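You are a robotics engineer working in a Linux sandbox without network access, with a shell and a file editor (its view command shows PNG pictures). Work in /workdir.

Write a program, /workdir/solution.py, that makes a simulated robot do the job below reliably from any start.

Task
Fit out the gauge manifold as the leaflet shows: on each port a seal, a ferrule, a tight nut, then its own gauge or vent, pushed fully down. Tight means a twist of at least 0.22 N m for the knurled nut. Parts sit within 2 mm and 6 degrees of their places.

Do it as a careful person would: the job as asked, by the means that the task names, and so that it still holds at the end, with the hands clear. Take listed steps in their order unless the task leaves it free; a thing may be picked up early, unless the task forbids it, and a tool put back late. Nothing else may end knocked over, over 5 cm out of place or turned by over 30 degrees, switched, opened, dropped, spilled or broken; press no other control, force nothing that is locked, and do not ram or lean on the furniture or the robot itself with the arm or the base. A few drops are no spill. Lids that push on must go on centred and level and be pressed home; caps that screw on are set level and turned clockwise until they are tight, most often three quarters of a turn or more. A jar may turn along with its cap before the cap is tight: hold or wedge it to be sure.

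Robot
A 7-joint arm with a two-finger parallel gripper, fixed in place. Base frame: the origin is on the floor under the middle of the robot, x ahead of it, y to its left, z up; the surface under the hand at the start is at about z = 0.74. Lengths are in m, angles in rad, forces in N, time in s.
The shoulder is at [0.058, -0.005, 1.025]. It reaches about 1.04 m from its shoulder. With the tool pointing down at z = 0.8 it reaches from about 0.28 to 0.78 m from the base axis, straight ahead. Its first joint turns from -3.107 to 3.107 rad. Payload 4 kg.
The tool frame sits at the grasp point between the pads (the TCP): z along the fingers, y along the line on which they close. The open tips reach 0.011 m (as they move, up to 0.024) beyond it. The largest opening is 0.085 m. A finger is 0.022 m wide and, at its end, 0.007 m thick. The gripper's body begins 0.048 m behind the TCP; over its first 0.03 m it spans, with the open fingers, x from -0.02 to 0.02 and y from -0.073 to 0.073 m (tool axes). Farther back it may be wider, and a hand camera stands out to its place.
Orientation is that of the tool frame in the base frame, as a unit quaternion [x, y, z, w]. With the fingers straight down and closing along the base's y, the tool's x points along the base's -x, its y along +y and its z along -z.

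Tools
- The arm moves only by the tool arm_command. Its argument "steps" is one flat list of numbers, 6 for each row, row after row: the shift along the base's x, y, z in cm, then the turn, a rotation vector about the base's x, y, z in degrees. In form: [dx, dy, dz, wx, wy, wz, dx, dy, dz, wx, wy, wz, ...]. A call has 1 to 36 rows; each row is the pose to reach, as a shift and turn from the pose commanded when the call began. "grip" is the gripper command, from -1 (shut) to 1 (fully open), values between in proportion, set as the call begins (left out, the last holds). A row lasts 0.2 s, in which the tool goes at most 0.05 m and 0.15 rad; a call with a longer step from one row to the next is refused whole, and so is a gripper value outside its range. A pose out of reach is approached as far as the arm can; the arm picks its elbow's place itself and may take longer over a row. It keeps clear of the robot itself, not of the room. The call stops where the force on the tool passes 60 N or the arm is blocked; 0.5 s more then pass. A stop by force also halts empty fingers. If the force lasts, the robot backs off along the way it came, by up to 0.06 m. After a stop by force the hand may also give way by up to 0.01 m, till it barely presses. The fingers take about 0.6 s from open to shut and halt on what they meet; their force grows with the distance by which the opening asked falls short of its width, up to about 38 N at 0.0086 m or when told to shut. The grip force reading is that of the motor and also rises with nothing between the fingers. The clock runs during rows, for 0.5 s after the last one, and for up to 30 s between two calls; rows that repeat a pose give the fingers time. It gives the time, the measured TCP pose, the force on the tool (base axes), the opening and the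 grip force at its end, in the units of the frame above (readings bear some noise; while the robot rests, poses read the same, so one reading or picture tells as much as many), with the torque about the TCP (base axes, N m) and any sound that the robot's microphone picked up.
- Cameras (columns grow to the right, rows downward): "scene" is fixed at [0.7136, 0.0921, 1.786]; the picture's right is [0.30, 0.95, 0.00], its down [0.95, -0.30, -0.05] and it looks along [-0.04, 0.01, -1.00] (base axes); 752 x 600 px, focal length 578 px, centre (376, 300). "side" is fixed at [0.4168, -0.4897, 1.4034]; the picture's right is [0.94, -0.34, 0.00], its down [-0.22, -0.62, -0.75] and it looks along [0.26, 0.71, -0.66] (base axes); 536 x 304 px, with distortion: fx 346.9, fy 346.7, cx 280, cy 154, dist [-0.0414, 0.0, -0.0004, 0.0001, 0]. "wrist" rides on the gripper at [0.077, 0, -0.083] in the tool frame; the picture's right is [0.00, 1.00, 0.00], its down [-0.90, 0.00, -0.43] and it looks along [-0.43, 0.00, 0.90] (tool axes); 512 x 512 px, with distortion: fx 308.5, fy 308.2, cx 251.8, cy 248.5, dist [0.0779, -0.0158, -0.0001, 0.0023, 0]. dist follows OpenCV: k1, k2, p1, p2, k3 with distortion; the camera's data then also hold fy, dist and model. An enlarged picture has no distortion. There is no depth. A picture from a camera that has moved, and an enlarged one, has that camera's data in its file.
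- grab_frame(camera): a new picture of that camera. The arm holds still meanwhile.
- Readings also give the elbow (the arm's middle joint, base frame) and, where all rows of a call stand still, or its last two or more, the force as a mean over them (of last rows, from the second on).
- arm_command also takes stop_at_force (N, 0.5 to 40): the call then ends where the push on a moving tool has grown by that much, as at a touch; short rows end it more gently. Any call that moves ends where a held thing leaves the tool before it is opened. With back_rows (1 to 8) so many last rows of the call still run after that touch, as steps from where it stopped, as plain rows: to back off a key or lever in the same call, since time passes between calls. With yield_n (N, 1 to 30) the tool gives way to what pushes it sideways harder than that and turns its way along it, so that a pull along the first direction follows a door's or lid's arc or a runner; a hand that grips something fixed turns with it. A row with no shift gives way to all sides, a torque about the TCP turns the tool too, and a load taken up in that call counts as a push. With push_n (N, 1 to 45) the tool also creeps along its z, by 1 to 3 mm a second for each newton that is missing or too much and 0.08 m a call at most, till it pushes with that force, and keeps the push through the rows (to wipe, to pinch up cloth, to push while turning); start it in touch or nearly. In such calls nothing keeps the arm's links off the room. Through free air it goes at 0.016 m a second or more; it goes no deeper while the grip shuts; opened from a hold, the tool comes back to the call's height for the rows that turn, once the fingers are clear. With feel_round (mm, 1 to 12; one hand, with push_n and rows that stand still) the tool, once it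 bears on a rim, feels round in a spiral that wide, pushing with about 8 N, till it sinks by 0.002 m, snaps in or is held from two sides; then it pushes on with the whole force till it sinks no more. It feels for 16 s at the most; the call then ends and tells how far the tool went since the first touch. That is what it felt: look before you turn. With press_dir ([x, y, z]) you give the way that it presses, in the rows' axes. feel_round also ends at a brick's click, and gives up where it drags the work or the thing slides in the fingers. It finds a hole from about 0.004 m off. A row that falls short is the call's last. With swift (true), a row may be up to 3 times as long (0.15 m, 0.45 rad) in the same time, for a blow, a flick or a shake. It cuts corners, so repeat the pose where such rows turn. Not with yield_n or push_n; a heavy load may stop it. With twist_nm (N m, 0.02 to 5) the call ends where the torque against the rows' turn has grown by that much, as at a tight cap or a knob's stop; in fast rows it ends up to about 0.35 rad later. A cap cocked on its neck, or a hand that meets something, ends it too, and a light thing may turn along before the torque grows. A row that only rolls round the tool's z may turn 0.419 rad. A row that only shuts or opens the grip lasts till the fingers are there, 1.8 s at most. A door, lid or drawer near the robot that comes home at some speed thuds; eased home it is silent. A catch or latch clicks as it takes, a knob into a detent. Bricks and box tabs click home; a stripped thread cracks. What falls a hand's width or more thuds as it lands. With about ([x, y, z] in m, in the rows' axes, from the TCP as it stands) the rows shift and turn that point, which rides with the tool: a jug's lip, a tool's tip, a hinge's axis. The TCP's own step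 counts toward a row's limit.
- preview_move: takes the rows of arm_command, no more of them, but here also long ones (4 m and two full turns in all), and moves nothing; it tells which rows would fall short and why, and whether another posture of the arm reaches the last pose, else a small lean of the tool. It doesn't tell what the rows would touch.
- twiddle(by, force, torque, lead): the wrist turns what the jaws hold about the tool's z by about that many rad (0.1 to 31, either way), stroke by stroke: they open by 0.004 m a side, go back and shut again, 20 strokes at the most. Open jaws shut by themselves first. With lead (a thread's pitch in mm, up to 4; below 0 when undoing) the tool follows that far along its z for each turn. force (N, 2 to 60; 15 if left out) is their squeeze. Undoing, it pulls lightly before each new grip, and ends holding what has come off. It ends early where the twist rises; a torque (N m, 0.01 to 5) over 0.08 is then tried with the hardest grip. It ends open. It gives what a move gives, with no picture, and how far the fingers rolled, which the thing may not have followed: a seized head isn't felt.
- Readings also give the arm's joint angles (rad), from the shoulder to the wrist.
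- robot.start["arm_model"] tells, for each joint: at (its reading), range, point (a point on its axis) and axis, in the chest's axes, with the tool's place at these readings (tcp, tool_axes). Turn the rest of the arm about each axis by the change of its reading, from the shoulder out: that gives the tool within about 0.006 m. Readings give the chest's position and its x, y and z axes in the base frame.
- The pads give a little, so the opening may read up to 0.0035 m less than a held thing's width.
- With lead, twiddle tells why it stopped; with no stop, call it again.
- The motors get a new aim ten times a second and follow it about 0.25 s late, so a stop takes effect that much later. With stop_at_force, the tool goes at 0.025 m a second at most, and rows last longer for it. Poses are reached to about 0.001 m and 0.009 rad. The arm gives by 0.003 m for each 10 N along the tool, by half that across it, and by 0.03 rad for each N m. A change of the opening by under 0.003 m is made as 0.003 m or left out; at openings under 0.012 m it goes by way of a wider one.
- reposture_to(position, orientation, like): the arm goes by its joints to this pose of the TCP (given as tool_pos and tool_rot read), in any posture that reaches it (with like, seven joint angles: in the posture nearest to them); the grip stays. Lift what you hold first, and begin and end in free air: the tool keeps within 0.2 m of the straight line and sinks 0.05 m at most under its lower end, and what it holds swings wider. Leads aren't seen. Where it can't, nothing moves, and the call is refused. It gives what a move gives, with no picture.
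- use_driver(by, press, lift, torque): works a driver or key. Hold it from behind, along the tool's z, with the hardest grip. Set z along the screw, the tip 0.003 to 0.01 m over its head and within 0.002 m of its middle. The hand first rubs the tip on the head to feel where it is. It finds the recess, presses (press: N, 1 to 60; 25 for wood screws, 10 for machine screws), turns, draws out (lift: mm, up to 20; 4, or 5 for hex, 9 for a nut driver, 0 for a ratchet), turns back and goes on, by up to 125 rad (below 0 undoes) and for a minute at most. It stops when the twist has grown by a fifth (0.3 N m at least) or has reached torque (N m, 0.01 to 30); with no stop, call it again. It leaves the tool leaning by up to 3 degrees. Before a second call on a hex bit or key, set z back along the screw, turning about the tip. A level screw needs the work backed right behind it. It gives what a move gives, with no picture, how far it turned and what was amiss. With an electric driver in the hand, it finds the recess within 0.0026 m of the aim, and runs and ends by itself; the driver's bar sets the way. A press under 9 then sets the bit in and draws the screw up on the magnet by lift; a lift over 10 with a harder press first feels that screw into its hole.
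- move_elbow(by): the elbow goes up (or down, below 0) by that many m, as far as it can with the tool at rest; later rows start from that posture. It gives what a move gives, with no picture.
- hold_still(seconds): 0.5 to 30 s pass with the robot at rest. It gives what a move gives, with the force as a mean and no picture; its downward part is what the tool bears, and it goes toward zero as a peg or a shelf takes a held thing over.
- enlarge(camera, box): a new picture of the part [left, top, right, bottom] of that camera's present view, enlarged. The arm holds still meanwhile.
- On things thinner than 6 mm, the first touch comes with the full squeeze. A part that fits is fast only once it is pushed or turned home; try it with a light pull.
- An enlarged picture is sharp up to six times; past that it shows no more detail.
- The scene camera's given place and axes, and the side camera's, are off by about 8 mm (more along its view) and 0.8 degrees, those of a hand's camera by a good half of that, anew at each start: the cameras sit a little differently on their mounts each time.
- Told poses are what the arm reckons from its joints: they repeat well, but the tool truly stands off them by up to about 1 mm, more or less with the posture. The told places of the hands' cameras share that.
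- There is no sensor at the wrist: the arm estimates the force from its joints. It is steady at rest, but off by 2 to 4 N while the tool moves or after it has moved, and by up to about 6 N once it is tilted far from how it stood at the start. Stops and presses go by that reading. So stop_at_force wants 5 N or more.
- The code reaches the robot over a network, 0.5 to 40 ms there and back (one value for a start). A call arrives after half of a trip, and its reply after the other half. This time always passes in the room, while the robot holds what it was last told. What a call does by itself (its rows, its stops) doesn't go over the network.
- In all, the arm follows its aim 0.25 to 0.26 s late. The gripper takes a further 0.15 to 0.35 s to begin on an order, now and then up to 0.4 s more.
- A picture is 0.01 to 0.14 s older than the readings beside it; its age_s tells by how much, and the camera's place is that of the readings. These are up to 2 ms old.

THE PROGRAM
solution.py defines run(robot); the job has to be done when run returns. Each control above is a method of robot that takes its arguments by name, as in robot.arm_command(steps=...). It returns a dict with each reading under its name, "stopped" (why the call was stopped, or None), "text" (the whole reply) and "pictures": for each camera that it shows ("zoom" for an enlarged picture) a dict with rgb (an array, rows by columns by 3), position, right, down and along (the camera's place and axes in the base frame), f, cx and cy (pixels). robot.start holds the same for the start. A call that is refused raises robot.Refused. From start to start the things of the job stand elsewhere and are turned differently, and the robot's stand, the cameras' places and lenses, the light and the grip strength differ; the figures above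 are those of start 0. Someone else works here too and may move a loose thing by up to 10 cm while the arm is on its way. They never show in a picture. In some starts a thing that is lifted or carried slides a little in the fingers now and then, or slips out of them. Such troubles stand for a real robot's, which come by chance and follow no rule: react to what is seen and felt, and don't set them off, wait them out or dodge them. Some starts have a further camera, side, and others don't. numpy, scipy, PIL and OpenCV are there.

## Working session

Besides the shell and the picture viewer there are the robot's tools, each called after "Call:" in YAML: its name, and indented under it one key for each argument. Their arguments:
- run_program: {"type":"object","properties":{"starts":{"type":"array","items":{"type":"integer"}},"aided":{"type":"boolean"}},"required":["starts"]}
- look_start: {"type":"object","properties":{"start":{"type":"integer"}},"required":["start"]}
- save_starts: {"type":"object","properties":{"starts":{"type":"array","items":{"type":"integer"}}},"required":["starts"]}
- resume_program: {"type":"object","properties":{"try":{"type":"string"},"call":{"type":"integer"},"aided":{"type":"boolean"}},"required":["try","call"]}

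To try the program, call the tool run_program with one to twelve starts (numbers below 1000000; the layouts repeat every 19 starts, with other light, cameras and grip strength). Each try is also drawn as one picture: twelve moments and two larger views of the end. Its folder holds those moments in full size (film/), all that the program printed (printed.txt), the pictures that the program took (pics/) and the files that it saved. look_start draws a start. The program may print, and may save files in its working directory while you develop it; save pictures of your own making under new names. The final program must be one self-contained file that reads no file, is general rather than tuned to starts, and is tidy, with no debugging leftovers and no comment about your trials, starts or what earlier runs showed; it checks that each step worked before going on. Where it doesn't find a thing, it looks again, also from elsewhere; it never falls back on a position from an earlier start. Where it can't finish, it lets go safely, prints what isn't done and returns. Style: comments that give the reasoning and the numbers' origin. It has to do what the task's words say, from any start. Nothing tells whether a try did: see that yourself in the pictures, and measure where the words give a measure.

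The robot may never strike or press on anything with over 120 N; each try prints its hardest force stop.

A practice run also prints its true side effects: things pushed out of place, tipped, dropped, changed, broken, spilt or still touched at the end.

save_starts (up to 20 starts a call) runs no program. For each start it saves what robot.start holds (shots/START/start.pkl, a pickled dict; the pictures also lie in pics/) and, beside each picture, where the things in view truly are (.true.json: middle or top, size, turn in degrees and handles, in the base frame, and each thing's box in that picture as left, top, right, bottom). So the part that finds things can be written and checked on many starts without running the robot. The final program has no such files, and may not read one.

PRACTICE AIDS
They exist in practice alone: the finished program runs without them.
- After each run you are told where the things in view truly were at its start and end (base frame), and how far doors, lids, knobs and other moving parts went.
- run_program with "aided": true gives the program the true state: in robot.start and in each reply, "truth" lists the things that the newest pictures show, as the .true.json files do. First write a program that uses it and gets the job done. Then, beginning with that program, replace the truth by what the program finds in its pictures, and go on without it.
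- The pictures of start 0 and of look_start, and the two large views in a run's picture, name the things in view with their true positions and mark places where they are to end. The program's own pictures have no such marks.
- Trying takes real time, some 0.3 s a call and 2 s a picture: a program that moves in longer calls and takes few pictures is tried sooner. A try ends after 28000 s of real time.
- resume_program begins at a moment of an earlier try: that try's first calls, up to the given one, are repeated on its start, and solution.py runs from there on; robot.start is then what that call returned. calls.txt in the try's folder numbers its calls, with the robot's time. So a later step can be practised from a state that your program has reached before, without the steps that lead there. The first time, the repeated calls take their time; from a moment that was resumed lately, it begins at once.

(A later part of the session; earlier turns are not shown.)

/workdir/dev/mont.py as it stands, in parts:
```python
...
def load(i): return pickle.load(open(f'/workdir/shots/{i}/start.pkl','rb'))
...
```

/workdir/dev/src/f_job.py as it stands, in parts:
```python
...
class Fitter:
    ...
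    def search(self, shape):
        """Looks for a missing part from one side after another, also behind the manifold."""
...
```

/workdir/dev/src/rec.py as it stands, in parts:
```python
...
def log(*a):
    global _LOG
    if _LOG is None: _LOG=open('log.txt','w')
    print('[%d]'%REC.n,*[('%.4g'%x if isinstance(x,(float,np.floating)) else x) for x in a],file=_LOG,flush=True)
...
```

```bash
cd /workdir; ls dev dev/src; grep -l -e twiddle -e twist_nm -r dev --include=*.py; for r in runs/0*; do if grep -q -i -e 'moment' -e twiddle $r/printed.txt 2>/dev/null; then echo $r $(wc -l < $r/printed.txt); fi; done
python3 - <<'E'
import re,numpy as np
for r in ('026_start0','026_start7'):
    L=open(f'runs/{r}/log.txt').read().split('===== nut')[1:]
    for i,s in enumerate(L):
        b=np.array([[float(x) for x in m] for m in re.findall(r'stroke (\S+) before (\S+) twist (\S+)',s)])
        o=np.array([float(m) for m in re.findall(r'open (\S+)',s)])
        print(r,i,len(b),'first4',b[:4,2].round(2),'later before %.2f twist %.2f+-%.2f open %.2f+-%.2f'%(b[8:,1].mean(),b[8:,2].mean(),b[8:,2].std(),o[8:].mean(),o[8:].std()))
E
```

```text
dev:
b.sh
ba0.py
base0.py
base1.py
build.sh
cal.pkl
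cat.py
ds.py
e1.py
e2.py
e3.py
e4.py
ed.py
fixed.pkl
hand.py
lib.py
mont.py
prof.py
q.py
r.sh
src
t1.py
t2.py
t3.py
t4.py
t5.py
t6.py
t7.py
t8.py
vis0.py

dev/src:
a_head.py
b_vision.py
c_world.py
d_arm.py
e_plan.py
f_job.py
rec.py
x1.py
x2.py
x3.py
x4.py
x5.py
x6.py
dev/e2.py
runs/002_start0 54
runs/004_start0 50
runs/005_start0 35
runs/008_start0 88
runs/009_start0 46
026_start0 0 98 first4 [ 0.01 -0.07 -0.15  0.07] later before -0.00 twist 0.06+-0.10 open -0.03+-0.08
026_start0 1 98 first4 [ 0.01  0.05  0.04 -0.14] later before -0.07 twist 0.13+-0.09 open -0.07+-0.08
026_start0 2 21 first4 [-0.02 -0.07 -0.07 -0.24] later before -0.11 twist 0.21+-0.10 open -0.07+-0.06
026_start0 3 287 first4 [ 0.   -0.16 -0.21 -0.05] later before -0.01 twist -0.07+-0.09 open -0.05+-0.08
026_start7 0 98 first4 [0.25 0.18 0.08 0.18] later before 0.15 twist 0.21+-0.07 open 0.13+-0.05
026_start7 1 20 first4 [0.21 0.14 0.13 0.08] later before 0.18 twist 0.30+-0.09 open 0.13+-0.05
026_start7 2 10 first4 [0.15 0.08 0.19 0.2 ] later before 0.14 twist 0.43+-0.00 open 0.15+-0.06
026_start7 3 38 first4 [0.17 0.23 0.24 0.14] later before 0.15 twist 0.19+-0.10 open 0.14+-0.04
```

```bash
cd /workdir; cat dev/src/rec.py; cat dev/src/c_world.py; ls runs/026_start0 | head -30
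```

```text
# ---- development only: record every call
_LOG=None
def log(*a):
    global _LOG
    if _LOG is None: _LOG=open('log.txt','w')
    print('[%d]'%REC.n,*[('%.4g'%x if isinstance(x,(float,np.floating)) else x) for x in a],file=_LOG,flush=True)
import pickle as _pk, time as _tm, traceback as _tb
class _Rec:
    def __init__(s, robot):
        s._r = robot; s.start = robot.start; s.Refused = robot.Refused; s.n = 0; s.t0=_tm.time()
        s.f = open('rec.pkl', 'wb'); s._put('start', {}, robot.start)
    def _put(s, name, kw, o):
        o = dict(o)
        if o.get('pictures'):
            o['pictures'] = {k: dict(p, rgb=cv2.imencode('.png', np.ascontiguousarray(p['rgb']))[1]) for k, p in o['pictures'].items()}
        _pk.dump((name, kw, o), s.f); s.f.flush()
    def __getattr__(s, name):
        fn = getattr(s._r, name)
        def call(**kw):
            s.n += 1
            try: o = fn(**kw)
            except s.Refused as e:
                s._put(name, kw, {'refused': str(e)}); raise
            s._put(name, kw, o); return o
        return call
_run = run
def run(robot):
    global REC
    REC = _Rec(robot)
    np.set_printoptions(precision=4, suppress=True, linewidth=200)
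    if 'STATE' in globals():
        REC.start = robot.hold_still(seconds=0.5)
    _run(REC)
    print('calls', REC.n, 'wall %.0f' % (_tm.time() - REC.t0))
def dbg(view, shape, pose, stretch=1.0):
    im = view.rgb[:, :, ::-1].copy(); im[view.unseen > 0] //= 2
    for u in view.pixels(pose(shape.edges(pose.local(view.camera.p) / stretch)[0] * stretch)): cv2.circle(im, (int(round(u[0])), int(round(u[1]))), 1, (0, 0, 255), -1)
    cv2.putText(im, str(REC.n), (5, 30), 0, 1, (255, 255, 255), 2)
    cv2.imwrite('d%04d.jpg' % REC.n, im)
def _pl(p): return None if p is None else (p.p.tolist(), p.R.tolist())
def checkpoint(f):
    b = f.bench
    open('state_%04d.txt' % REC.n, 'w').write(repr(dict(mount=f.arm.mount.tolist(), gain=f.arm.gain.tolist(), poses=[_pl(p) for p in (b.manifold, b.rack, b.board, b.leaflet)],
        things=[(t.shape.name, _pl(t.pose), float(t.score)) for t in b.things], fitted=[[s.name for s in x] for x in b.fitted], tight=[bool(t) for t in b.tight], spots=b.spots.round(4).tolist())))
def restore(f):
    P = lambda p: p and Pose(np.array(p[0]), np.array(p[1])); N = {s.name: s for s in RINGS + GAUGES}
    f.arm.mount = np.array(STATE['mount']); f.arm.gain = np.array(STATE['gain']); m, *rest = map(P, STATE['poses'])
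    b = f.bench = Bench(m); b.rack, b.board, b.leaflet = rest
    b.things = [Thing(N[n], P(p), s) for n, p, s in STATE['things']]; b.fitted = [[N[n] for n in x] for x in STATE['fitted']]
    b.tight = STATE.get('tight', b.tight); b.spots = np.array(STATE.get('spots', b.spots))
    return f

# ------------------------------------------------------------------------------------- bench

def block(pose, centre, half, top, rounding=0.0, owner=None):
    """An obstacle as seen from above: a rectangle with rounded corners, solid from `top` down.
    `centre` and `half` (mm) are in the frame `pose`; `top` (mm) is over its origin."""
    x, y, _ = pose(np.append(centre, 0) * MM)
    return (x, y, pose.yaw, half[0] * MM, half[1] * MM, rounding * MM, pose.p[2] + top * MM), owner


def box_corners(pose, low, high):
    return pose(lattice(*zip(low, high)) * MM)


def part_corners(shape, pose):
    return pose(np.vstack([circle(r + MM, z, 12) for r, z in shape.outline]))


class Bench:
    """What is known of the table: the furniture, the loose parts and what each port holds."""

    def __init__(self, manifold):
        self.manifold = manifold
        self.ports = list(manifold(PORT_FEET))
        self.rack = self.board = self.leaflet = None
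        self.spots = np.empty((0, 3))   # places on the mat, in easy reach, where a part could be set aside
        self.things = []
        self.fitted = [[] for _ in PORT_FEET]
        self.tight = [False for _ in PORT_FEET]

    @property
    def table(self):
        return self.manifold.p[2]

    def loose(self, shape):
        return [thing for thing in self.things if thing.shape is shape]

    def wanted(self, shape):
        """How many parts of this kind are not yet on the manifold."""
        return (len(self.ports) if shape in RINGS else 1) - sum(shape in f for f in self.fitted)

    def part_blocks(self, thing):
        """Gauges stand on thin stems and fall at a touch, so they get 3 mm more room."""
        shape, pose = thing.shape, thing.pose
        size, tall = shape.radius / MM, shape.height / MM
        if shape in RINGS:
            rise = (tall * abs(pose.axis[2]) / 2 + size * np.hypot(*pose.axis[:2]))
            return [block(Pose.level(thing.middle), (0, 0), (0, 0), rise, size, thing)]
        if thing.upright:
            shoulder = max(z for r, z in shape.outline if r > 0.012) / MM
            return [block(pose, (0, 0), (0, 0), shoulder + 3, size + 3, thing),
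                    block(pose, (0, 0), (0, 0), tall + 3, 10, thing)]
        along = Pose.level([*pose.p[:2], self.table], heading(pose.axis))
        return [block(along, (21, 0), (21, 10), size + 11, 1, thing),
                block(along, ((tall + 42) / 2, 0), ((tall - 42) / 2, size), 2 * size, 1, thing)]

    def blocks(self):
        """All obstacles, each with the loose thing or the port that it belongs to, if any."""
        m = self.manifold
        found = [block(m, (0, 0), (155, 22.5), 56), block(m, (-169, 0), (14, 22.5), 56)]
        for x in (-99, 99):   # the brackets, and their bolt heads
            found += [block(m, (x, 0), (16, 64), 6), block(m, (x, 0), (0, 53), 12, 6)]
        for i, (foot, fitted) in enumerate(zip(self.ports, self.fitted)):
            at = Pose.level(foot)
            found.append(block(at, (0, 0), (0, 0), *((35, 20.5) if NUT in fitted else (27, 17)), owner=i))
            found += [b for shape in fitted if shape in GAUGES
                      for b in ((row, i) for row, _ in self.part_blocks(Thing(shape, at)))]
        if self.rack:
            found.append(block(self.rack, (0, 0), (65, 65), 32, 2))
        if self.board:
            found.append(block(self.board, (0, 0), (55, 55), 3, 1))
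            found += [block(self.board, (0, y), (46, 6), 15, owner=self.board) for y in (-30, 30)]
        if self.leaflet:   # its slope as a flight of steps, with 12 mm to spare: it stands loose
            for y, z in np.linspace(0, 300, 16)[1:, None] * LEAFLET_SLOPE[1:]:
                found.append(block(self.leaflet, (0, y + 15), (215, 22), z + 5, 12))
        return found + [b for thing in self.things for b in self.part_blocks(thing)]

    def clearance(self, points, radii=0.0, ignore=()):
        """The least distance of spheres (..., n, 3) from the obstacles; below 0 they overlap."""
        rows = np.array([row for row, owner in self.blocks() if owner is None or owner not in ignore], np.float32)
        points = points.astype(np.float32)
        least = np.full(points.shape[:-2], np.inf)
        low, high = (f(points.reshape(-1, 3), 0) for f in (np.min, np.max))
        for x, y, yaw, half_x, half_y, rounding, top in rows:
            size = np.hypot(half_x, half_y) + rounding + np.max(radii) + 0.03
            if top < low[2] - np.max(radii) - 0.03 or np.any(np.maximum(low[:2] - (x, y), (x, y) - high[:2]) > size):
                continue
            dx, dy = points[..., 0] - x, points[..., 1] - y
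            u = np.abs(dx * np.cos(yaw) + dy * np.sin(yaw)) - half_x
            v = np.abs(dy * np.cos(yaw) - dx * np.sin(yaw)) - half_y
            side = np.hypot(np.maximum(u, 0), np.maximum(v, 0)) + np.minimum(np.maximum(u, v), 0) - rounding
            over = points[..., 2] - top
            distance = np.hypot(np.maximum(side, 0), np.maximum(over, 0)) + np.minimum(np.maximum(side, over), 0)
            least = np.minimum(least, (distance - radii).min(-1))
        return least

    def may_hold_part(self, point):
        """Within the arm's reach, off the manifold and this side of the leaflet."""
        x, y, _ = self.manifold.local(point)
        if not 0.25 < gap(point, 0) < 1.15 or (-0.19 < x < 0.16 and abs(y) < 0.028):
            return False
        if self.leaflet is None:
            return True
        x, y, _ = self.leaflet.local(point)
        return y < 0 or (abs(x) > 0.22 and y < 0.12)

    def free_seats(self, shape, lying):
        """The roomiest places for setting a part aside; a lying gauge has its head to the robot."""
        seats = [resting(shape, spot, self.table, bearing(spot) + np.pi if lying else None) for spot in self.spots]
        rooms = self.clearance(np.array([part_corners(shape, seat) for seat in seats])) if seats else []
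        chosen = []
        for i in np.argsort(rooms)[::-1]:
            if rooms[i] > 15 * MM and all(gap(seats[i].p, other.p) > 0.07 for other in chosen):
                chosen.append(seats[i])
        return chosen[:4]

    def cover_furniture(self, view):
        view.cover(box_corners(self.manifold, (-184, -23, 0), (156, 23, 57)))
        for foot, fitted in zip(self.ports, self.fitted):
            view.cover(box_corners(Pose.level(foot, self.manifold.yaw), (-19, -19, 0), (19, 19, 31)))
            for shape in set(fitted) & set(GAUGES):
                view.cover(part_corners(shape, Pose.level(foot)))
        if self.rack:
            view.cover(box_corners(self.rack, (-65, -65, 0), (65, 65, 30)))
        if self.leaflet:
            face = self.leaflet(on_leaflet(frame_points(215, 152, 0, 10)))
            face = face[view.camera.local(face)[:, 2] > 0.02]
            if len(face):
                view.cover(face)

    def on_board(self, point):
        return self.board is not None and np.abs(self.board.local(point)[:2]).max() < 0.05

    def spot(self, view):
        """The loose parts in a picture."""
        found = []
        view.cover(box_corners(self.manifold, (-184, -21, 14), (-168, 21, 55)))   # the cap is as yellow as the vent
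        for shape in GAUGES:
            if self.wanted(shape):
                pose, score = find_gauge(view, shape, self.table, self.may_hold_part)
                if score > 0.42 and view.share(MAT, pose.p + circle(0.05)).mean() > 0.1:
                    found.append(Thing(shape, pose, score))
        self.cover_furniture(view)
        for thing in found:
            view.cover(part_corners(thing.shape, thing.pose))
        centre = view.on_plane(np.array(view.rgb.shape[1::-1]) / 2, self.table)
        reach = min(0.55, np.linalg.norm(centre - view.camera.p) * max(view.rgb.shape) / 2 / view.f * 1.2)
        # Nuts stand out best, and a ferrule's shadow can pass for a seal: hence order and limits.
        for shape, least in ((NUT, 0.8), (FERRULE, 0.55), (SEAL, 0.8)):
            if not self.wanted(shape):
                continue
            rings = [ring for ring in find_rings(view, shape, self.table, centre, reach, least)
                     if not self.on_board(ring[1])]
            if shape is SEAL:   # dark rings abound in a room, so only those on the mat count
                rings = [ring for ring in rings if view.share(MAT, ring[1] + circle(0.02)).mean() > 0.4]
                if self.board:
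                    rings += [ring for ring in find_rings(view, shape, self.table + RIDGE_TOP, self.board.p, 0.06, 0.6)
                              if self.on_board(ring[1])]
            found += [Thing(shape, Pose.level(foot), score) for score, foot in rings if self.may_hold_part(foot)
                      and all(gap(foot, other.middle) > 0.02 for other in found if other.shape in RINGS)]
        return found

    def update(self, view):
        """Takes in a picture. A part is struck off only where bare mat or board shows in its place."""
        self.rack = self.rack and follow_square(view, RACK_LOOK, self.rack)
        self.board = self.board and follow_square(view, BOARD_LOOK, self.board)
        found = self.spot(view)
        for old in list(self.things):
            face = old.pose(circle(0.85 * old.shape.radius, old.shape.grip_at, 16))
            if view.share(WHITE if self.on_board(old.middle) else MAT, face).mean() > 0.85:
                self.things.remove(old)
        for new in found:
            twins = [old for old in self.loose(new.shape) if new.shape in GAUGES or gap(new.middle, old.middle) < 0.02]
            if all(gap(new.middle, old.middle) < 0.02 or new.score > 0.9 * old.score for old in twins):
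                self.things = [thing for thing in self.things if thing not in twins] + [new]
        log('things', ' '.join('%s%s(%.3f %.3f %.2f)' % (t.shape.name[:7], '' if t.upright else '_LYING', *t.middle[:2], t.score) for t in self.things)) #DEV
calls.txt
d0031.jpg
d0036.jpg
d0037.jpg
d0043.jpg
d0047.jpg
d0052.jpg
d0053.jpg
d0059.jpg
d0063.jpg
d0068.jpg
d0069.jpg
d0075.jpg
d0079.jpg
d0084.jpg
d0085.jpg
d0091.jpg
d0095.jpg
d0100.jpg
d0101.jpg
d0107.jpg
d0111.jpg
d0116.jpg
d0117.jpg
d0123.jpg
d0127.jpg
d0132.jpg
d0133.jpg
d0139.jpg
d0143.jpg
```

```bash
cd /workdir; cat dev/e2.py | head -90; cut -c1-220 runs/009_start0/printed.txt | head -50
```

```text
def show(p,name=''):
    for t in p['truth'] or []:
        if name in t['name'] and np.hypot(t['centre'][0]-p['P'][0],t['centre'][1]-p['P'][1])<0.03: print('   TRUTH',t['name'],t['centre'],t['tilt'],t['yaw'],t['foot_top_z'])
def run(robot):
    a=A(robot)
    a.go([0.55,0.1,1.0],down(100,0),quiet=True); a.go([0.6,0.0,1.0],down(0,0),quiet=True)
    PORT=np.array([0.6839,0.0404,0.8156]); Z=np.array([0,0,1.])
    R=down(-8,0)
    S=np.array([0.690,-0.0615,0.757])
    a.go(S+Z*0.06,R,quiet=True,grip=0.04/0.0425-1); a.go(S+Z*0.03,R,quiet=True); a.go(S+Z*(0.0232-0.004),R); a.grip(0.019)
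    a.go(S+Z*0.13,R,quiet=True); show(a.zoom(a.p-Z*0.02,0.03,'seal held'),'seal')
    R=down(0,0)
    a.go(PORT+Z*0.07,R,quiet=True); show(a.zoom(PORT+Z*0.025,0.05,'seal over port'),'seal')
    a.go(PORT+Z*0.03,R,quiet=True); a.go(PORT+Z*0.024,R); show(a.zoom(PORT,0.03,'seal on port'),'seal')
    a.grip(0.034); show(a.zoom(PORT,0.03,'seal released'),'seal')
    a.go(PORT+Z*0.07,R,quiet=True); show(a.zoom(PORT,0.03,'seal in port'),'seal')
    S=np.array([0.511,0.061,0.745])
    a.go(S+Z*0.14,R,quiet=True,grip=0.04/0.0425-1);a.go(S+Z*0.07,R,quiet=True); a.zoom(S,0.03,'ferrule'); a.go(S+Z*0.03,R,quiet=True); a.go(S+Z*(0.0232-0.001),R); a.grip(0.022)
    a.go(S+Z*0.14,R,quiet=True); show(a.zoom(a.p-Z*0.02,0.03,'ferrule held'))
    a.go(PORT+Z*0.07,R,quiet=True); show(a.zoom(PORT+Z*0.025,0.05,'ferrule over port'))
    a.go(PORT+Z*0.032,R); show(a.zoom(PORT,0.03,'ferrule on port'))
    a.go(PORT+Z*0.018,R,step=0.001,stop_at_force=5,hold=0); show(a.zoom(PORT,0.03,'ferrule on port'))
    a.grip(0.036); a.go(PORT+Z*0.07,R,quiet=True); show(a.zoom(PORT,0.03,'ferrule in port'))
    S=np.array([0.581,0.083,0.749])
    a.go(S+Z*0.14,R,quiet=True,grip=0.053/0.0425-1);a.go(S+Z*0.07,R,quiet=True); a.zoom(S,0.03,'nut'); a.go(S+Z*0.04,R,quiet=True); a.go(S+Z*(0.022-0.006),R); a.grip(0.03)
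    a.go(S+Z*0.14,R,quiet=True); show(a.zoom(a.p-Z*0.016,0.035,'nut held'))
    a.go(PORT+Z*0.07,R,quiet=True); show(a.zoom(PORT+Z*0.025,0.05,'nut over port'))
    a.go(PORT+Z*0.035,R); show(a.zoom(PORT,0.035,'nut on port'))
    a.go(PORT+Z*0.010,R,step=0.001,stop_at_force=5,hold=0); show(a.zoom(PORT,0.035,'nut on port'))
    for i in range(3):
        o=a.take(robot.twiddle(by=6.0,force=20,torque=0.3,lead=1.5)); print(o['text']); show(a.zoom(PORT,0.035,'nut on port'))
    a.save()
dict_keys(['stopped', 'text', 'time_s', 'tool_pos', 'tool_rot', 'ft_force', 'moment', 'width', 'gripper_force', 'joint angles', 'elbow', 'chest position', 'chest axes', '2.98 times; it has an f, cx and cy of its own', 't
go [0.6845 0.0404 0.8331] [0.684, 0.0412, 0.833] F [-0.9, 1.1, -0.8] M [-0.05, -0.05, -0.03] w 0.0611 0.1 q [0.155, 0.937, 0.209, 1.075, -0.188, 1.141, -0.995] 
go [0.6845 0.0404 0.8331] [0.6851, 0.0399, 0.8334] F [0.3, 0.8, -0.5] M [-0.07, 0.26, 0.03] w 0.0611 0.2 q [-0.028, 0.953, -0.206, 1.052, 0.183, 1.15, 0.614] 
grip 0.0000 [0.6846, 0.0404, 0.8335] F [1.6, 4.3, -0.6] M [-0.17, 0.35, 0.02] w 0.0408 37.9 q [-0.03, 0.953, -0.208, 1.054, 0.182, 1.15, 0.618] 
0 0 [0.23, -0.06, 0.03] [0.4, 2.4, -1.1] [0.6845, 0.0405, 0.8334] 25.3
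   ["joints allow a turn about the tool's z of: [3.84, -3.142]"] 143.8
   TRUTH knurled nut [0.685, 0.04, 0.818] 0 54.0 [0.809, 0.827]
0 1 [-0.02, 0.27, -0.13] [2.6, 4.3, 0.0] [0.6845, 0.0406, 0.8334] 5.2
   ["joints allow a turn about the tool's z of: [3.491, -3.491]"] 145.4
   TRUTH knurled nut [0.685, 0.04, 0.818] 0 34.0 [0.809, 0.827]
0 2 [-0.02, 0.21, -0.05] [-1.2, 3.1, -1.3] [0.6845, 0.0406, 0.8333] -14.9
   ["joints allow a turn about the tool's z of: [3.142, -3.84]"] 146.9
   TRUTH knurled nut [0.685, 0.04, 0.818] 0 14.0 [0.809, 0.827]
0 3 [0.12, 0.24, -0.17] [1.9, 4.2, -0.8] [0.6845, 0.0407, 0.8332] -34.9
   ["joints allow a turn about the tool's z of: [2.793, -4.189]"] 148.4
   TRUTH knurled nut [0.685, 0.04, 0.818] 0 -6.0 [0.809, 0.827]
0 4 [0.09, 0.48, -0.04] [2.8, 3.6, 0.3] [0.6845, 0.0407, 0.8331] -54.9
   ["joints allow a turn about the tool's z of: [2.443, -4.538]"] 149.9
   TRUTH knurled nut [0.685, 0.04, 0.818] 0 -26.0 [0.809, 0.827]
0 5 [0.02, 0.28, 0.12] [-0.2, 3.6, 1.4] [0.6846, 0.0407, 0.833] -74.8
   ["joints allow a turn about the tool's z of: [2.094, -4.887]"] 151.5
   TRUTH knurled nut [0.685, 0.04, 0.818] 0 -46.0 [0.809, 0.827]
grip 0.0500 [0.6848, 0.04, 0.8329] F [0.2, 0.5, -1.4] M [-0.06, 0.19, 0.01] w 0.0499 0.0 q [0.185, 0.946, 0.279, 1.066, -0.246, 1.159, -1.227] 
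go [0.6845 0.0404 0.8331] [0.6847, 0.0401, 0.8332] F [0.3, 0.2, -0.2] M [0.0, -0.01, 0.06] w 0.0499 0.1 q [-0.019, 0.953, -0.195, 1.052, 0.18, 1.152, 0.616] 
grip 0.0000 [0.6845, 0.0405, 0.8333] F [0.2, -0.7, -0.4] M [0.21, 0.31, 0.12] w 0.0408 37.9 q [-0.019, 0.953, -0.195, 1.052, 0.18, 1.154, 0.616] 
1 0 [0.31, 0.23, -0.05] [-0.3, -0.5, -0.8] [0.6844, 0.0406, 0.8332] 25.0
   ["joints allow a turn about the tool's z of: [3.84, -3.142]"] 159.8
   TRUTH knurled nut [0.685, 0.04, 0.818] 0 -66.0 [0.809, 0.827]
1 1 [-0.36, -0.04, -0.08] [-1.4, 1.4, -0.1] [0.6844, 0.0406, 0.8331] 5.2
   ["joints allow a turn about the tool's z of: [3.491, -3.491]"] 161.4
   TRUTH knurled nut [0.685, 0.04, 0.818] 0 -86.0 [0.809, 0.827]
1 2 [0.5, 0.28, -0.14] [0.0, -1.2, -1.4] [0.6844, 0.0407, 0.833] -14.9
   ["joints allow a turn about the tool's z of: [3.142, -3.84]"] 162.9
   TRUTH knurled nut [0.685, 0.04, 0.818] 0 -106.0 [0.809, 0.827]
1 3 [0.18, 0.29, 0.06] [0.2, -0.6, -1.6] [0.6845, 0.0407, 0.8329] -35.0
   ["joints allow a turn about the tool's z of: [2.793, -4.189]"] 164.4
   TRUTH knurled nut [0.685, 0.04, 0.818] 0 -126.0 [0.809, 0.827]
1 4 [-0.48, 0.38, 0.02] [0.4, 2.8, -0.7] [0.6848, 0.0407, 0.8328] -55.2
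   ["joints allow a turn about the tool's z of: [2.443, -4.538]"] 165.9
   TRUTH knurled nut [0.685, 0.04, 0.817] 0 -146.0 [0.808, 0.826]
1 5 [0.23, 0.03, 0.04] [-0.9, 0.2, 0.1] [0.6849, 0.0408, 0.8327] -74.9
   ["joints allow a turn about the tool's z of: [2.094, -4.887]"] 167.5
   TRUTH knurled nut [0.685, 0.04, 0.817] 0 -166.0 [0.808, 0.826]
grip 0.0500 [0.6849, 0.0408, 0.8327] F [0.2, 0.4, -0.7] M [0.2, 0.28, 0.01] w 0.0499 0.1 q [0.183, 0.948, 0.281, 1.065, -0.253, 1.162, -1.222] 
go [0.6845 0.0404 0.8331] [0.6845, 0.0401, 0.8333] F [0.1, 1.5, -0.5] M [-0.24, 0.23, -0.01] w 0.0499 0.0 q [-0.021, 0.949, -0.194, 1.058, 0.175, 1.147, 0.62] 
grip 0.0000 [0.6843, 0.0403, 0.8332] F [0.7, 1.5, -0.6] M [-0.18, 0.25, -0.02] w 0.0408 37.5 q [-0.021, 0.951, -0.194, 1.058, 0.175, 1.147, 0.62] 
```

```bash
cd /workdir; cut -c1-200 runs/008_start0/printed.txt | tail -60; sed -n '172,182p' runs/026_start0/calls.txt | cut -c1-260; cat runs/026_start0/printed.txt | tail -5 | cut -c1-600
```

```text
   TRUTH knurled nut [0.684, 0.039, 0.87] 1 25.0 [0.86, 0.879]
go [0.6839 0.0404 0.8506] [0.684, 0.041, 0.8507] F [0.0, 1.5, -2.8] M [-0.07, 0.23, -0.02] w 0.0408 37.6 q [0.038, 0.922, -0.063, 1.04, 0.059, 1.18, -0.091] 
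   TRUTH brass ferrule [0.685, 0.04, 0.818] 0 -15.0 [0.813, 0.823]
   TRUTH rubber seal [0.685, 0.04, 0.811] 0 -96.0 [0.809, 0.813]
   TRUTH knurled nut [0.685, 0.04, 0.836] 0 26.0 [0.827, 0.845]
go [0.6839 0.0404 0.8256] [0.6843, 0.0408, 0.8371] F [0.3, 1.0, -0.3] M [0.06, 0.16, 0.07] w 0.0408 38.1 q [0.04, 0.935, -0.059, 1.058, 0.059, 1.148, -0.099] stopped in row 19: the force on the tool c
   TRUTH brass ferrule [0.685, 0.04, 0.818] 0 -15.0 [0.813, 0.823]
   TRUTH rubber seal [0.685, 0.04, 0.811] 0 -96.0 [0.809, 0.813]
   TRUTH knurled nut [0.685, 0.04, 0.822] 0 25.0 [0.813, 0.831]
time_s: 69.5
tool_pos: [0.685, 0.0406, 0.8356]
tool_rot: [-0.141, 0.99, 0.002, -0.001]
ft_force: [1.3, 0.5, -0.7]
mean force: [1.36, 0.53, -0.79]
moment: [0.07, 0.33, -0.11]
width: 0.0611
gripper_force: 0.0
joint angles: [0.311, 0.986, 0.592, 1.065, -0.52, 1.23, -2.625]
elbow: [0.3979, 0.1019, 1.2538]
chest position: [0.0001, -0.0001, 1.0248]
chest axes: [[1.0, 0.0, 0.0], [0.0, 1.0, 0.0], [0.0, 0.0, 1.0]]
fingers rolled: 6.004
strokes: 3
   TRUTH brass ferrule [0.685, 0.04, 0.818] 0 -15.0 [0.813, 0.823]
   TRUTH rubber seal [0.685, 0.04, 0.811] 0 -96.0 [0.809, 0.813]
   TRUTH knurled nut [0.685, 0.04, 0.821] 0 41.0 [0.812, 0.83]
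time_s: 101.4
tool_pos: [0.6847, 0.0406, 0.8355]
tool_rot: [-0.279, 0.96, 0.003, 0.003]
ft_force: [0.2, -0.1, 0.5]
mean force: [0.14, -0.12, 0.37]
moment: [0.13, 0.26, -0.11]
width: 0.0611
gripper_force: 0.1
joint angles: [0.293, 0.972, 0.543, 1.077, -0.483, 1.206, -2.358]
elbow: [0.3961, 0.095, 1.2589]
chest position: [0.0001, -0.0001, 1.0248]
chest axes: [[1.0, 0.0, 0.0], [0.0, 1.0, 0.0], [0.0, 0.0, 1.0]]
fingers rolled: 6.004
strokes: 3
   TRUTH brass ferrule [0.685, 0.04, 0.818] 0 -15.0 [0.813, 0.823]
   TRUTH rubber seal [0.685, 0.04, 0.811] 0 -96.0 [0.809, 0.813]
   TRUTH knurled nut [0.685, 0.04, 0.819] 0 58.0 [0.81, 0.828]
time_s: 133.1
tool_pos: [0.6842, 0.0405, 0.834]
tool_rot: [-0.407, 0.914, 0.002, 0.002]
ft_force: [0.2, 2.1, -0.6]
mean force: [0.11, 1.54, -1.37]
moment: [-0.26, 0.11, -0.13]
width: 0.0611
gripper_force: 0.0
joint angles: [0.272, 0.965, 0.49, 1.077, -0.436, 1.192, -2.11]
elbow: [0.3962, 0.088, 1.262]
chest position: [0.0001, -0.0001, 1.0248]
chest axes: [[1.0, 0.0, 0.0], [0.0, 1.0, 0.0], [0.0, 0.0, 1.0]]
fingers rolled: 6.004
strokes: 3
   TRUTH brass ferrule [0.685, 0.04, 0.818] 0 -15.0 [0.813, 0.823]
   TRUTH rubber seal [0.685, 0.04, 0.811] 0 -96.0 [0.809, 0.813]
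   TRUTH knurled nut [0.685, 0.04, 0.818] 0 73.0 [0.809, 0.827]
172 263.4 s arm_command
173 265.1 s arm_command
174 267.2 s arm_command
175 268.3 s arm_command
176 272.4 s arm_command
177 273.5 s arm_command
178 277.7 s arm_command
179 278.8 s arm_command
180 282.9 s arm_command
181 284.2 s arm_command
182 288.3 s arm_command
calls 2393 wall 7789
```

```bash
cd /workdir; grep -e '^[0-9] [0-9]' -e 'TRUTH kn' -e grip runs/009_start0/printed.txt | cut -c1-110 | paste - - | sed 's/   TRUTH knurled nut//' | tail -40 | cut -c1-170; for r in runs/01[0-2]*; do echo $r; head -c 300 $r/printed.txt | tail -c 100; done; grep -l "TRUTH kn" runs/*/printed.txt
```

```text
dict_keys(['stopped', 'text', 'time_s', 'tool_pos', 'tool_rot', 'ft_force', 'moment', 'width', 'gripper_force'	grip 0.0000 [0.6846, 0.0404, 0.8335] F [1.6, 4.3, -0.6] M [
0 0 [0.23, -0.06, 0.03] [0.4, 2.4, -1.1] [0.6845, 0.0405, 0.8334] 25.3	 [0.685, 0.04, 0.818] 0 54.0 [0.809, 0.827]
0 1 [-0.02, 0.27, -0.13] [2.6, 4.3, 0.0] [0.6845, 0.0406, 0.8334] 5.2	 [0.685, 0.04, 0.818] 0 34.0 [0.809, 0.827]
0 2 [-0.02, 0.21, -0.05] [-1.2, 3.1, -1.3] [0.6845, 0.0406, 0.8333] -14.9	 [0.685, 0.04, 0.818] 0 14.0 [0.809, 0.827]
0 3 [0.12, 0.24, -0.17] [1.9, 4.2, -0.8] [0.6845, 0.0407, 0.8332] -34.9	 [0.685, 0.04, 0.818] 0 -6.0 [0.809, 0.827]
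0 4 [0.09, 0.48, -0.04] [2.8, 3.6, 0.3] [0.6845, 0.0407, 0.8331] -54.9	 [0.685, 0.04, 0.818] 0 -26.0 [0.809, 0.827]
0 5 [0.02, 0.28, 0.12] [-0.2, 3.6, 1.4] [0.6846, 0.0407, 0.833] -74.8	 [0.685, 0.04, 0.818] 0 -46.0 [0.809, 0.827]
grip 0.0500 [0.6848, 0.04, 0.8329] F [0.2, 0.5, -1.4] M [-0.06, 0.19, 0.01] w 0.0499 0.0 q [0.185, 0.946, 0.27	grip 0.0000 [0.6845, 0.0405, 0.8333] F [0.2, -0.7, -0.4] M 
1 0 [0.31, 0.23, -0.05] [-0.3, -0.5, -0.8] [0.6844, 0.0406, 0.8332] 25.0	 [0.685, 0.04, 0.818] 0 -66.0 [0.809, 0.827]
1 1 [-0.36, -0.04, -0.08] [-1.4, 1.4, -0.1] [0.6844, 0.0406, 0.8331] 5.2	 [0.685, 0.04, 0.818] 0 -86.0 [0.809, 0.827]
1 2 [0.5, 0.28, -0.14] [0.0, -1.2, -1.4] [0.6844, 0.0407, 0.833] -14.9	 [0.685, 0.04, 0.818] 0 -106.0 [0.809, 0.827]
1 3 [0.18, 0.29, 0.06] [0.2, -0.6, -1.6] [0.6845, 0.0407, 0.8329] -35.0	 [0.685, 0.04, 0.818] 0 -126.0 [0.809, 0.827]
1 4 [-0.48, 0.38, 0.02] [0.4, 2.8, -0.7] [0.6848, 0.0407, 0.8328] -55.2	 [0.685, 0.04, 0.817] 0 -146.0 [0.808, 0.826]
1 5 [0.23, 0.03, 0.04] [-0.9, 0.2, 0.1] [0.6849, 0.0408, 0.8327] -74.9	 [0.685, 0.04, 0.817] 0 -166.0 [0.808, 0.826]
grip 0.0500 [0.6849, 0.0408, 0.8327] F [0.2, 0.4, -0.7] M [0.2, 0.28, 0.01] w 0.0499 0.1 q [0.183, 0.948, 0.28	grip 0.0000 [0.6843, 0.0403, 0.8332] F [0.7, 1.5, -0.6] M [
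runs/010_start0
-26.8 (0.817, 141.0) []
0 6 -0.11 -2.2 -35.9 (0.817, 136.0) ['stopped in row 4: the torque grew by truns/011_start0
asked for']
0.25 201.7 -0.14 18.8 ([0.685, 0.04, 0.817], 166.0, 0, [0.808, 0.826]) ['mean force: [-0runs/012_start0
.904]) []
go [0.6849 0.0404 0.8829] [0.6848, 0.0404, 0.8859] F [-5.1, 0.3, 16.0] M [0.03, 0.55, 0.02runs/008_start0/printed.txt
runs/009_start0/printed.txt
```

```bash
cd /workdir; cut -c1-150 runs/010_start0/printed.txt | head -70; echo; cut -c1-170 runs/011_start0/printed.txt | head -50
```

```text
0 0 0.09 0.9 32.7 (0.817, -178.0) []
0 1 -0.05 -1.5 21.1 (0.817, 170.0) []
0 2 0.21 -1.1 9.2 (0.817, 161.0) []
0 3 0.05 0.0 -2.6 (0.817, 150.0) []
0 4 0.11 -1.7 -14.9 (0.817, 144.0) []
0 5 -0.12 -0.4 -26.8 (0.817, 141.0) []
0 6 -0.11 -2.2 -35.9 (0.817, 136.0) ['stopped in row 4: the torque grew by the amount asked; the commanded pose is now the measured one']
0 7 -0.11 -0.6 -47.6 (0.817, 124.0) []
0 8 -0.17 -0.8 -52.0 (0.817, 122.0) ['stopped in row 4: the torque grew by the amount asked; the commanded pose is now the measured one']
0 9 -0.09 -1.1 -55.9 (0.817, 120.0) ['stopped in row 3: the torque grew by the amount asked; the commanded pose is now the measured one']
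grip 0.0500 [0.6847, 0.0402, 0.8324] F [0.5, 1.3, -1.7] M [-0.02, 0.2, 0.07] w 0.0499 0.0 q [0.161, 0.941, 0.215, 1.068, -0.185, 1.147, -0.923] 
grip 0.0000 [0.6845, 0.0402, 0.8329] F [-0.6, 1.4, -0.6] M [0.14, 0.15, 0.05] w 0.0403 37.8 q [-0.017, 0.953, -0.188, 1.051, 0.169, 1.154, 0.62] 
1 0 0.2 -2.5 33.0 (0.817, 112.0) []
1 1 -0.02 -0.8 21.3 (0.817, 102.0) []
1 2 0.0 -1.8 9.2 (0.817, 92.0) []
1 3 0.33 -2.1 -2.4 (0.817, 91.0) []
1 4 0.36 -1.6 -14.5 (0.817, 87.0) []
1 5 0.27 -1.6 -26.7 (0.817, 87.0) []
1 6 0.1 0.4 -38.6 (0.817, 82.0) []
1 7 0.39 -0.6 -50.2 (0.817, 78.0) []
1 8 0.24 0.2 -62.7 (0.817, 76.0) []
1 9 0.12 -1.4 -74.7 (0.817, 71.0) []
grip 0.0500 [0.6847, 0.0404, 0.833] F [-1.5, -0.7, -1.0] M [0.25, -0.04, -0.14] w 0.0499 0.1 q [0.19, 0.948, 0.293, 1.065, -0.26, 1.162, -1.223] 
grip 0.0000 [0.6845, 0.0405, 0.8325] F [1.0, 0.2, -0.9] M [0.08, 0.44, 0.01] w 0.0408 37.6 q [-0.019, 0.951, -0.188, 1.056, 0.168, 1.147, 0.63] 
2 0 -0.42 -1.8 33.2 (0.817, 63.0) []
2 1 -0.22 -2.0 25.0 (0.817, 63.0) ['stopped in row 4: the torque grew by the amount asked; the commanded pose is now the measured one']
2 2 0.56 -1.0 14.0 (0.817, 54.0) []
2 3 0.15 -0.7 1.5 (0.817, 54.0) []
2 4 0.3 -1.4 -10.1 (0.817, 54.0) []
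2 5 0.18 -1.8 -22.4 (0.817, 54.0) []
2 6 -0.04 -2.2 -27.3 (0.817, 55.0) ['stopped in row 3: the torque grew by the amount asked; the commanded pose is now the measured one']
2 7 0.49 -2.1 -38.1 (0.817, 46.0) []
2 8 0.04 1.6 -50.8 (0.817, 45.0) []
2 9 0.37 0.0 -62.4 (0.817, 45.0) []
grip 0.0500 [0.684, 0.0407, 0.8322] F [1.1, 0.9, -1.6] M [-0.01, 0.35, 0.04] w 0.0499 0.1 q [0.175, 0.942, 0.251, 1.072, -0.22, 1.15, -1.037] 
grip 0.0000 [0.6845, 0.0408, 0.8325] F [0.1, -0.9, -1.7] M [0.47, 0.51, 0.15] w 0.0408 37.6 q [-0.014, 0.953, -0.182, 1.052, 0.166, 1.15, 0.623] 

0.15 187.6 -0.19 35.0 ([0.685, 0.04, 0.817], -178.0, 0, [0.808, 0.826]) ['mean force: [-0.57, 0.57, -1.33]', 'fingers rolled: 0.035', 'strokes: 2', 'stopped: the twist at
0.25 201.7 -0.14 18.8 ([0.685, 0.04, 0.817], 166.0, 0, [0.808, 0.826]) ['mean force: [-0.84, -0.03, 0.17]', 'fingers rolled: 0.367', 'strokes: 2', 'stopped: the twist at 
0.3 216.1 0.05 26.2 ([0.685, 0.04, 0.817], 151.0, 0, [0.808, 0.826]) ['mean force: [0.82, 1.02, -1.92]', 'fingers rolled: 0.209', 'strokes: 2', 'stopped: the twist at the
0.35 230.0 0.08 34.3 ([0.685, 0.04, 0.817], 136.0, 0, [0.808, 0.826]) ['mean force: [-1.47, -0.12, -2.33]', 'fingers rolled: 0.035', 'strokes: 2', 'stopped: the twist at 
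0.45 244.9 -0.01 21.2 ([0.685, 0.04, 0.817], 124.0, 0, [0.808, 0.826]) ['mean force: [0.63, 0.8, -1.79]', 'fingers rolled: 0.192', 'strokes: 2', 'stopped: the twist at th
0.6 262.4 -0.03 -40.9 ([0.685, 0.04, 0.817], 83.0, 0, [0.808, 0.826]) ['mean force: [0.92, -0.35, -0.49]', 'fingers rolled: 1.501', 'strokes: 3']
go [0.585 0.206 0.83 ] [0.5846, 0.206, 0.8293] F [-0.6, -0.4, -1.2] M [0.15, 0.02, 0.08] w 0.0728 0.1 q [0.361, 0.808, -0.021, 1.361, 0.021, 0.972, -0.393] 
grip 0.0000 [0.5846, 0.2061, 0.8301] F [-0.5, 0.5, -0.4] M [0.19, -0.13, -0.09] w 0.0392 38.0 q [0.361, 0.806, -0.021, 1.361, 0.021, 0.974, -0.391] 
([0.685, 0.04, 0.919], 79.0, 0, [0.865, 0.973])
go [0.6845 0.0404 0.9216] [0.684, 0.0404, 0.9214] F [-1.7, 0.1, -2.4] M [0.23, -0.08, 0.04] w 0.0392 37.5 q [0.061, 0.859, -0.005, 0.932, 0.005, 1.351, -0.072] 
([0.685, 0.04, 0.886], 79.0, 0, [0.831, 0.94])
go [0.684  0.0404 0.9184] [0.6844, 0.0405, 0.9189] F [-0.4, 0.4, -2.9] M [0.19, 0.08, 0.0] w 0.0392 38.3 q [0.061, 0.862, -0.005, 0.934, 0.005, 1.346, -0.072] 
([0.685, 0.04, 0.883], 79.0, 0, [0.829, 0.937]) []
go [0.6844 0.0405 0.9159] [0.6844, 0.0405, 0.9159] F [-0.6, 0.5, -3.4] M [0.23, 0.0, 0.05] w 0.0392 38.1 q [0.061, 0.864, -0.005, 0.939, 0.005, 1.339, -0.072] 
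([0.685, 0.04, 0.88], 79.0, 0, [0.826, 0.934]) []
go [0.6844 0.0405 0.9129] [0.6845, 0.0405, 0.9128] F [-1.8, 0.2, -3.7] M [0.0, -0.16, 0.07] w 0.0392 38.5 q [0.061, 0.867, -0.005, 0.944, 0.005, 1.33, -0.072] 
([0.685, 0.04, 0.877], 79.0, 0, [0.823, 0.931]) []
go [0.6845 0.0405 0.9098] [0.6851, 0.0406, 0.9099] F [-1.1, -0.4, -1.4] M [0.22, -0.07, 0.09] w 0.0392 38.1 q [0.061, 0.869, -0.005, 0.949, 0.005, 1.323, -0.072] 
([0.685, 0.04, 0.874], 79.0, 0, [0.82, 0.928]) []
go [0.6851 0.0406 0.9069] [0.685, 0.0404, 0.9069] F [-0.7, 1.0, -2.5] M [-0.02, 0.01, 0.05] w 0.0392 38.1 q [0.061, 0.871, -0.005, 0.953, 0.005, 1.316, -0.072] 
([0.685, 0.04, 0.871], 79.0, 0, [0.817, 0.925]) []
go [0.685  0.0404 0.9039] [0.6845, 0.0404, 0.9036] F [-0.6, 0.2, -3.8] M [0.26, -0.03, 0.08] w 0.0392 37.8 q [0.061, 0.874, -0.005, 0.96, 0.007, 1.307, -0.072] 
([0.685, 0.04, 0.868], 79.0, 0, [0.814, 0.922]) []
go [0.6845 0.0404 0.9006] [0.6845, 0.0405, 0.9007] F [-1.3, 0.5, -1.6] M [0.2, -0.09, 0.13] w 0.0392 37.6 q [0.061, 0.876, -0.005, 0.965, 0.007, 1.3, -0.072] 
([0.685, 0.04, 0.865], 79.0, 0, [0.811, 0.919]) []
go [0.6845 0.0405 0.8977] [0.6849, 0.0404, 0.8978] F [-1.0, 0.5, -2.2] M [-0.02, -0.11, 0.16] w 0.0392 37.7 q [0.061, 0.878, -0.005, 0.97, 0.007, 1.293, -0.072] 
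([0.685, 0.04, 0.862], 79.0, 0, [0.808, 0.916]) []
go [0.6849 0.0404 0.8948] [0.685, 0.0407, 0.8944] F [-0.1, -0.1, -2.1] M [0.18, 0.18, 0.08] w 0.0392 37.8 q [0.061, 0.881, -0.005, 0.976, 0.005, 1.286, -0.072] 
([0.685, 0.04, 0.858], 79.0, 0, [0.804, 0.913]) []
go [0.685  0.0407 0.8914] [0.685, 0.0405, 0.8915] F [0.2, -0.2, -2.3] M [0.18, 0.23, 0.05] w 0.0392 38.1 q [0.061, 0.883, -0.005, 0.979, 0.005, 1.279, -0.072] 
([0.685, 0.04, 0.856], 79.0, 0, [0.802, 0.91]) []
go [0.685  0.0405 0.8885] [0.6847, 0.0404, 0.8883] F [0.3, 0.9, -2.2] M [-0.05, 0.22, -0.04] w 0.0392 38.1 q [0.061, 0.887, -0.005, 0.986, 0.007, 1.271, -0.072] 
([0.685, 0.04, 0.852], 79.0, 0, [0.798, 0.906]) []
go [0.6847 0.0404 0.8853] [0.685, 0.0404, 0.8858] F [1.3, 0.9, -2.1] M [0.07, 0.34, 0.01] w 0.0392 37.9 q [0.061, 0.888, -0.005, 0.99, 0.007, 1.264, -0.072] 
([0.685, 0.04, 0.85], 79.0, 0, [0.796, 0.904]) []
go [0.685  0.0404 0.8828] [0.685, 0.0404, 0.8858] F [-0.4, 0.6, 3.6] M [0.07, 0.41, 0.01] w 0.0392 37.3 q [0.061, 0.888, -0.005, 0.988, 0.007, 1.264, -0.072] 
([0.685, 0.04, 0.85], 79.0, 0, [0.796, 0.904]) []
go [0.685  0.0404 0.8828] [0.685, 0.0404, 0.8858] F [-1.5, 0.7, 7.6] M [0.04, 0.52, 0.01] w 0.0392 37.6 q [0.061, 0.888, -0.005, 0.988, 0.007, 1.265, -0.072] 
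([0.685, 0.04, 0.85], 79.0, 0, [0.796, 0.904]) []
```

```bash
cd /workdir; for r in 026_start0 026_start7; do grep -v -e stroke -e '   open' -e travel -e things -e plan runs/$r/log.txt | awk '/===== .*(gauge|vent)/{f=1} f' | grep -e == -e short -e feel -e TROUBLE -e hold -e port -e inspect| cut -c1-130; tail -1 runs/$r/calls.txt; done
python3 - <<'E'
import pickle,re,collections
for r in ('026_start0','026_start7'):
    f=open(f'/workdir/runs/{r}/rec.pkl','rb'); c=collections.Counter(); i=0
    while True:
        try: n,kw,o=pickle.load(f)
        except EOFError: break
        for k in o:
            if 'sound' in k or 'heard' in k: print(r,i,k,o[k])
        for l in o.get('text','').split('\n'):
            if re.search('sound|thud|click|crack|heard',l): print(r,i,l[:200])
        i+=1
E
```

```text
[2326] ===== thermal gauge 3
[2335] hold thermal gauge w 0.0397 [ 1.11 -0.48 -0.39] pitch -0.3125 2.281
[2336] port 3 nut [0.05   0.0875 0.    ] 3.095
[2338] short 13.71
[2339] feel [ 0.178  -0.3851 -0.8905] stopped in row 2: it sank and bears again, or is held from two sides; the commanded pose is 
[2340] short -0.8905
[2343] inspect thermal gauge [-0.175  -0.1375  0.    ] 2.638
[2343] ===== thermocouple gauge 2
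[2352] hold thermocouple gauge w 0.032 [ 1.69 -0.34 -3.8 ] pitch 1.406 2.13
[2353] port 2 nut [-0.15   -0.1375  0.    ] 3.584
[2355] short 24.33
[2356] feel [-2.0475 -0.3186 -3.8746] stopped in row 2: it sank and bears again, or is held from two sides; the commanded pose is 
[2357] short -3.475
[2360] inspect thermocouple gauge [-0.025   0.3375  0.    ] 2.01
[2360] ===== vent fitting 0
[2369] hold vent fitting w 0.0339 [ 0.22 -0.66 -3.84] pitch -0.5469 4.327
[2370] port 0 nut [0.4125 0.55   0.    ] 4.091
[2372] short -2.973
[2375] inspect vent fitting [-0.2875  0.1     0.    ] 2.801
[2375] ===== cold cathode gauge 1
[2384] hold cold cathode gauge w 0.0496 [-6.55 -0.25 -5.4 ] pitch 2.578 3.342
[2385] port 1 nut [0. 0. 0.] 0
[2387] short 24.33
[2388] feel [ 4.3063  0.8259 -6.2669] stopped in row 2: it sank and bears again, or is held from two sides; the commanded pose is 
[2389] short -3.867
[2392] inspect cold cathode gauge [-0.1  0.2  0. ] 4.143
2393 4680.9 s arm_command
[941] ===== thermal gauge 3
[950] hold thermal gauge w 0.0391 [-0.06 -0.41 -0.2 ] pitch 0.07812 2.626
[951] port 3 nut [-0.2625  0.4125  0.    ] 3.952
[953] short -0.5029
[956] inspect thermal gauge [0.225 0.15  0.   ] 3.376
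[956] ===== cold cathode gauge 1
[965] hold cold cathode gauge w 0.0497 [ 0.5 -0.7 -0.3] pitch -0.3906 3.049
[966] port 1 nut [0.125  0.1375 0.    ] 3.764
[968] short 13.92
[969] feel [-0.6784  0.1272 13.1161] None time_s: 2150.0 tool_pos: [0.6335, 0.219, 0.8992] tool_rot: [0.963, 0.254, 0.092, -0.025]
[970] short 13.12
[971] feel [ 0.9216 -2.1728 12.5161] None time_s: 2168.6 tool_pos: [0.6351, 0.2167, 0.8986] tool_rot: [0.961, 0.262, 0.089, -0.033
[972] short 12.42
[973] feel [ 0.9216 -2.0728  2.4161] stopped in row 2: it sank and bears again, or is held from two sides; the commanded pose is n
[974] short 2.316
[975] feel [-0.2784 -0.6728 -2.5839] stopped in row 2: it sank and bears again, or is held from two sides; the commanded pose is n
[975] TROUBLE the cold cathode gauge does not go in
[977] TROUBLE stopped in row 5: the held thing left the tool; the commanded pose is now the measured one
[1000] TROUBLE no loose cold cathode gauge is to be seen
[1022] TROUBLE no loose cold cathode gauge is to be seen
[1044] TROUBLE no loose cold cathode gauge is to be seen
[1066] TROUBLE no loose cold cathode gauge is to be seen
[1088] TROUBLE no loose cold cathode gauge is to be seen
[1090] ===== vent fitting 0
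[1099] hold vent fitting w 0.0336 [ 8.7  -0.04 -3.71] pitch -5.469 3.98
[1100] port 0 nut [0.0875 0.2    0.    ] 4.231
[1102] short 31.71
[1103] feel [ 1.0871 -3.5879 30.0129] None time_s: 2412.2 tool_pos: [0.6321, 0.1291, 0.9248] tool_rot: [0.801, 0.453, 0.344, -0.18
[1104] short 28.81
[1105] feel [ 0.1871 -1.9879 -0.6871] stopped in row 2: it sank and bears again, or is held from two sides; the commanded pose is 
[1106] short -0.6871
[1109] inspect vent fitting [-1.8375 -2.8375  0.    ] 2.246
[1109] ===== thermocouple gauge 2
[1118] hold thermocouple gauge w 0.032 [ 0.92 -0.28 -2.26] pitch -0.625 3.437
[1119] port 2 nut [0.    0.175 0.   ] 5.357
[1121] short -0.6522
[1124] inspect thermocouple gauge [ 0.3125 -0.0375  0.    ] 3.513
1125 2455.5 s arm_command
```

```bash
cd /workdir; cat dev/ds.py; python3 - <<'E'
import cv2,numpy as np
fs=['026_start0/d2335','026_start0/d2352','026_start0/d2369','026_start0/d2384','026_start7/d0950','026_start7/d0965','026_start7/d1099','026_start7/d1118']
ims=[cv2.resize(cv2.imread(f'runs/{f}.jpg'),(450,450)) for f in fs]
cv2.imwrite('v/a.png',np.vstack([np.hstack(ims[:4]),np.hstack(ims[4:])]))
E
```

```text
import sys; sys.path.insert(0,'dev')
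from lib import *
d=sys.argv[1]; a,b=int(sys.argv[2]),int(sys.argv[3]); size=int(sys.argv[4]) if len(sys.argv)>4 else 240
fs=[f for f in sorted(glob.glob(f'runs/{d}/d*.jpg')) if a<=int(f[-8:-4])<=b]
sheet([cv2.imread(f) for f in fs],min(len(fs),1200//size),size)
```

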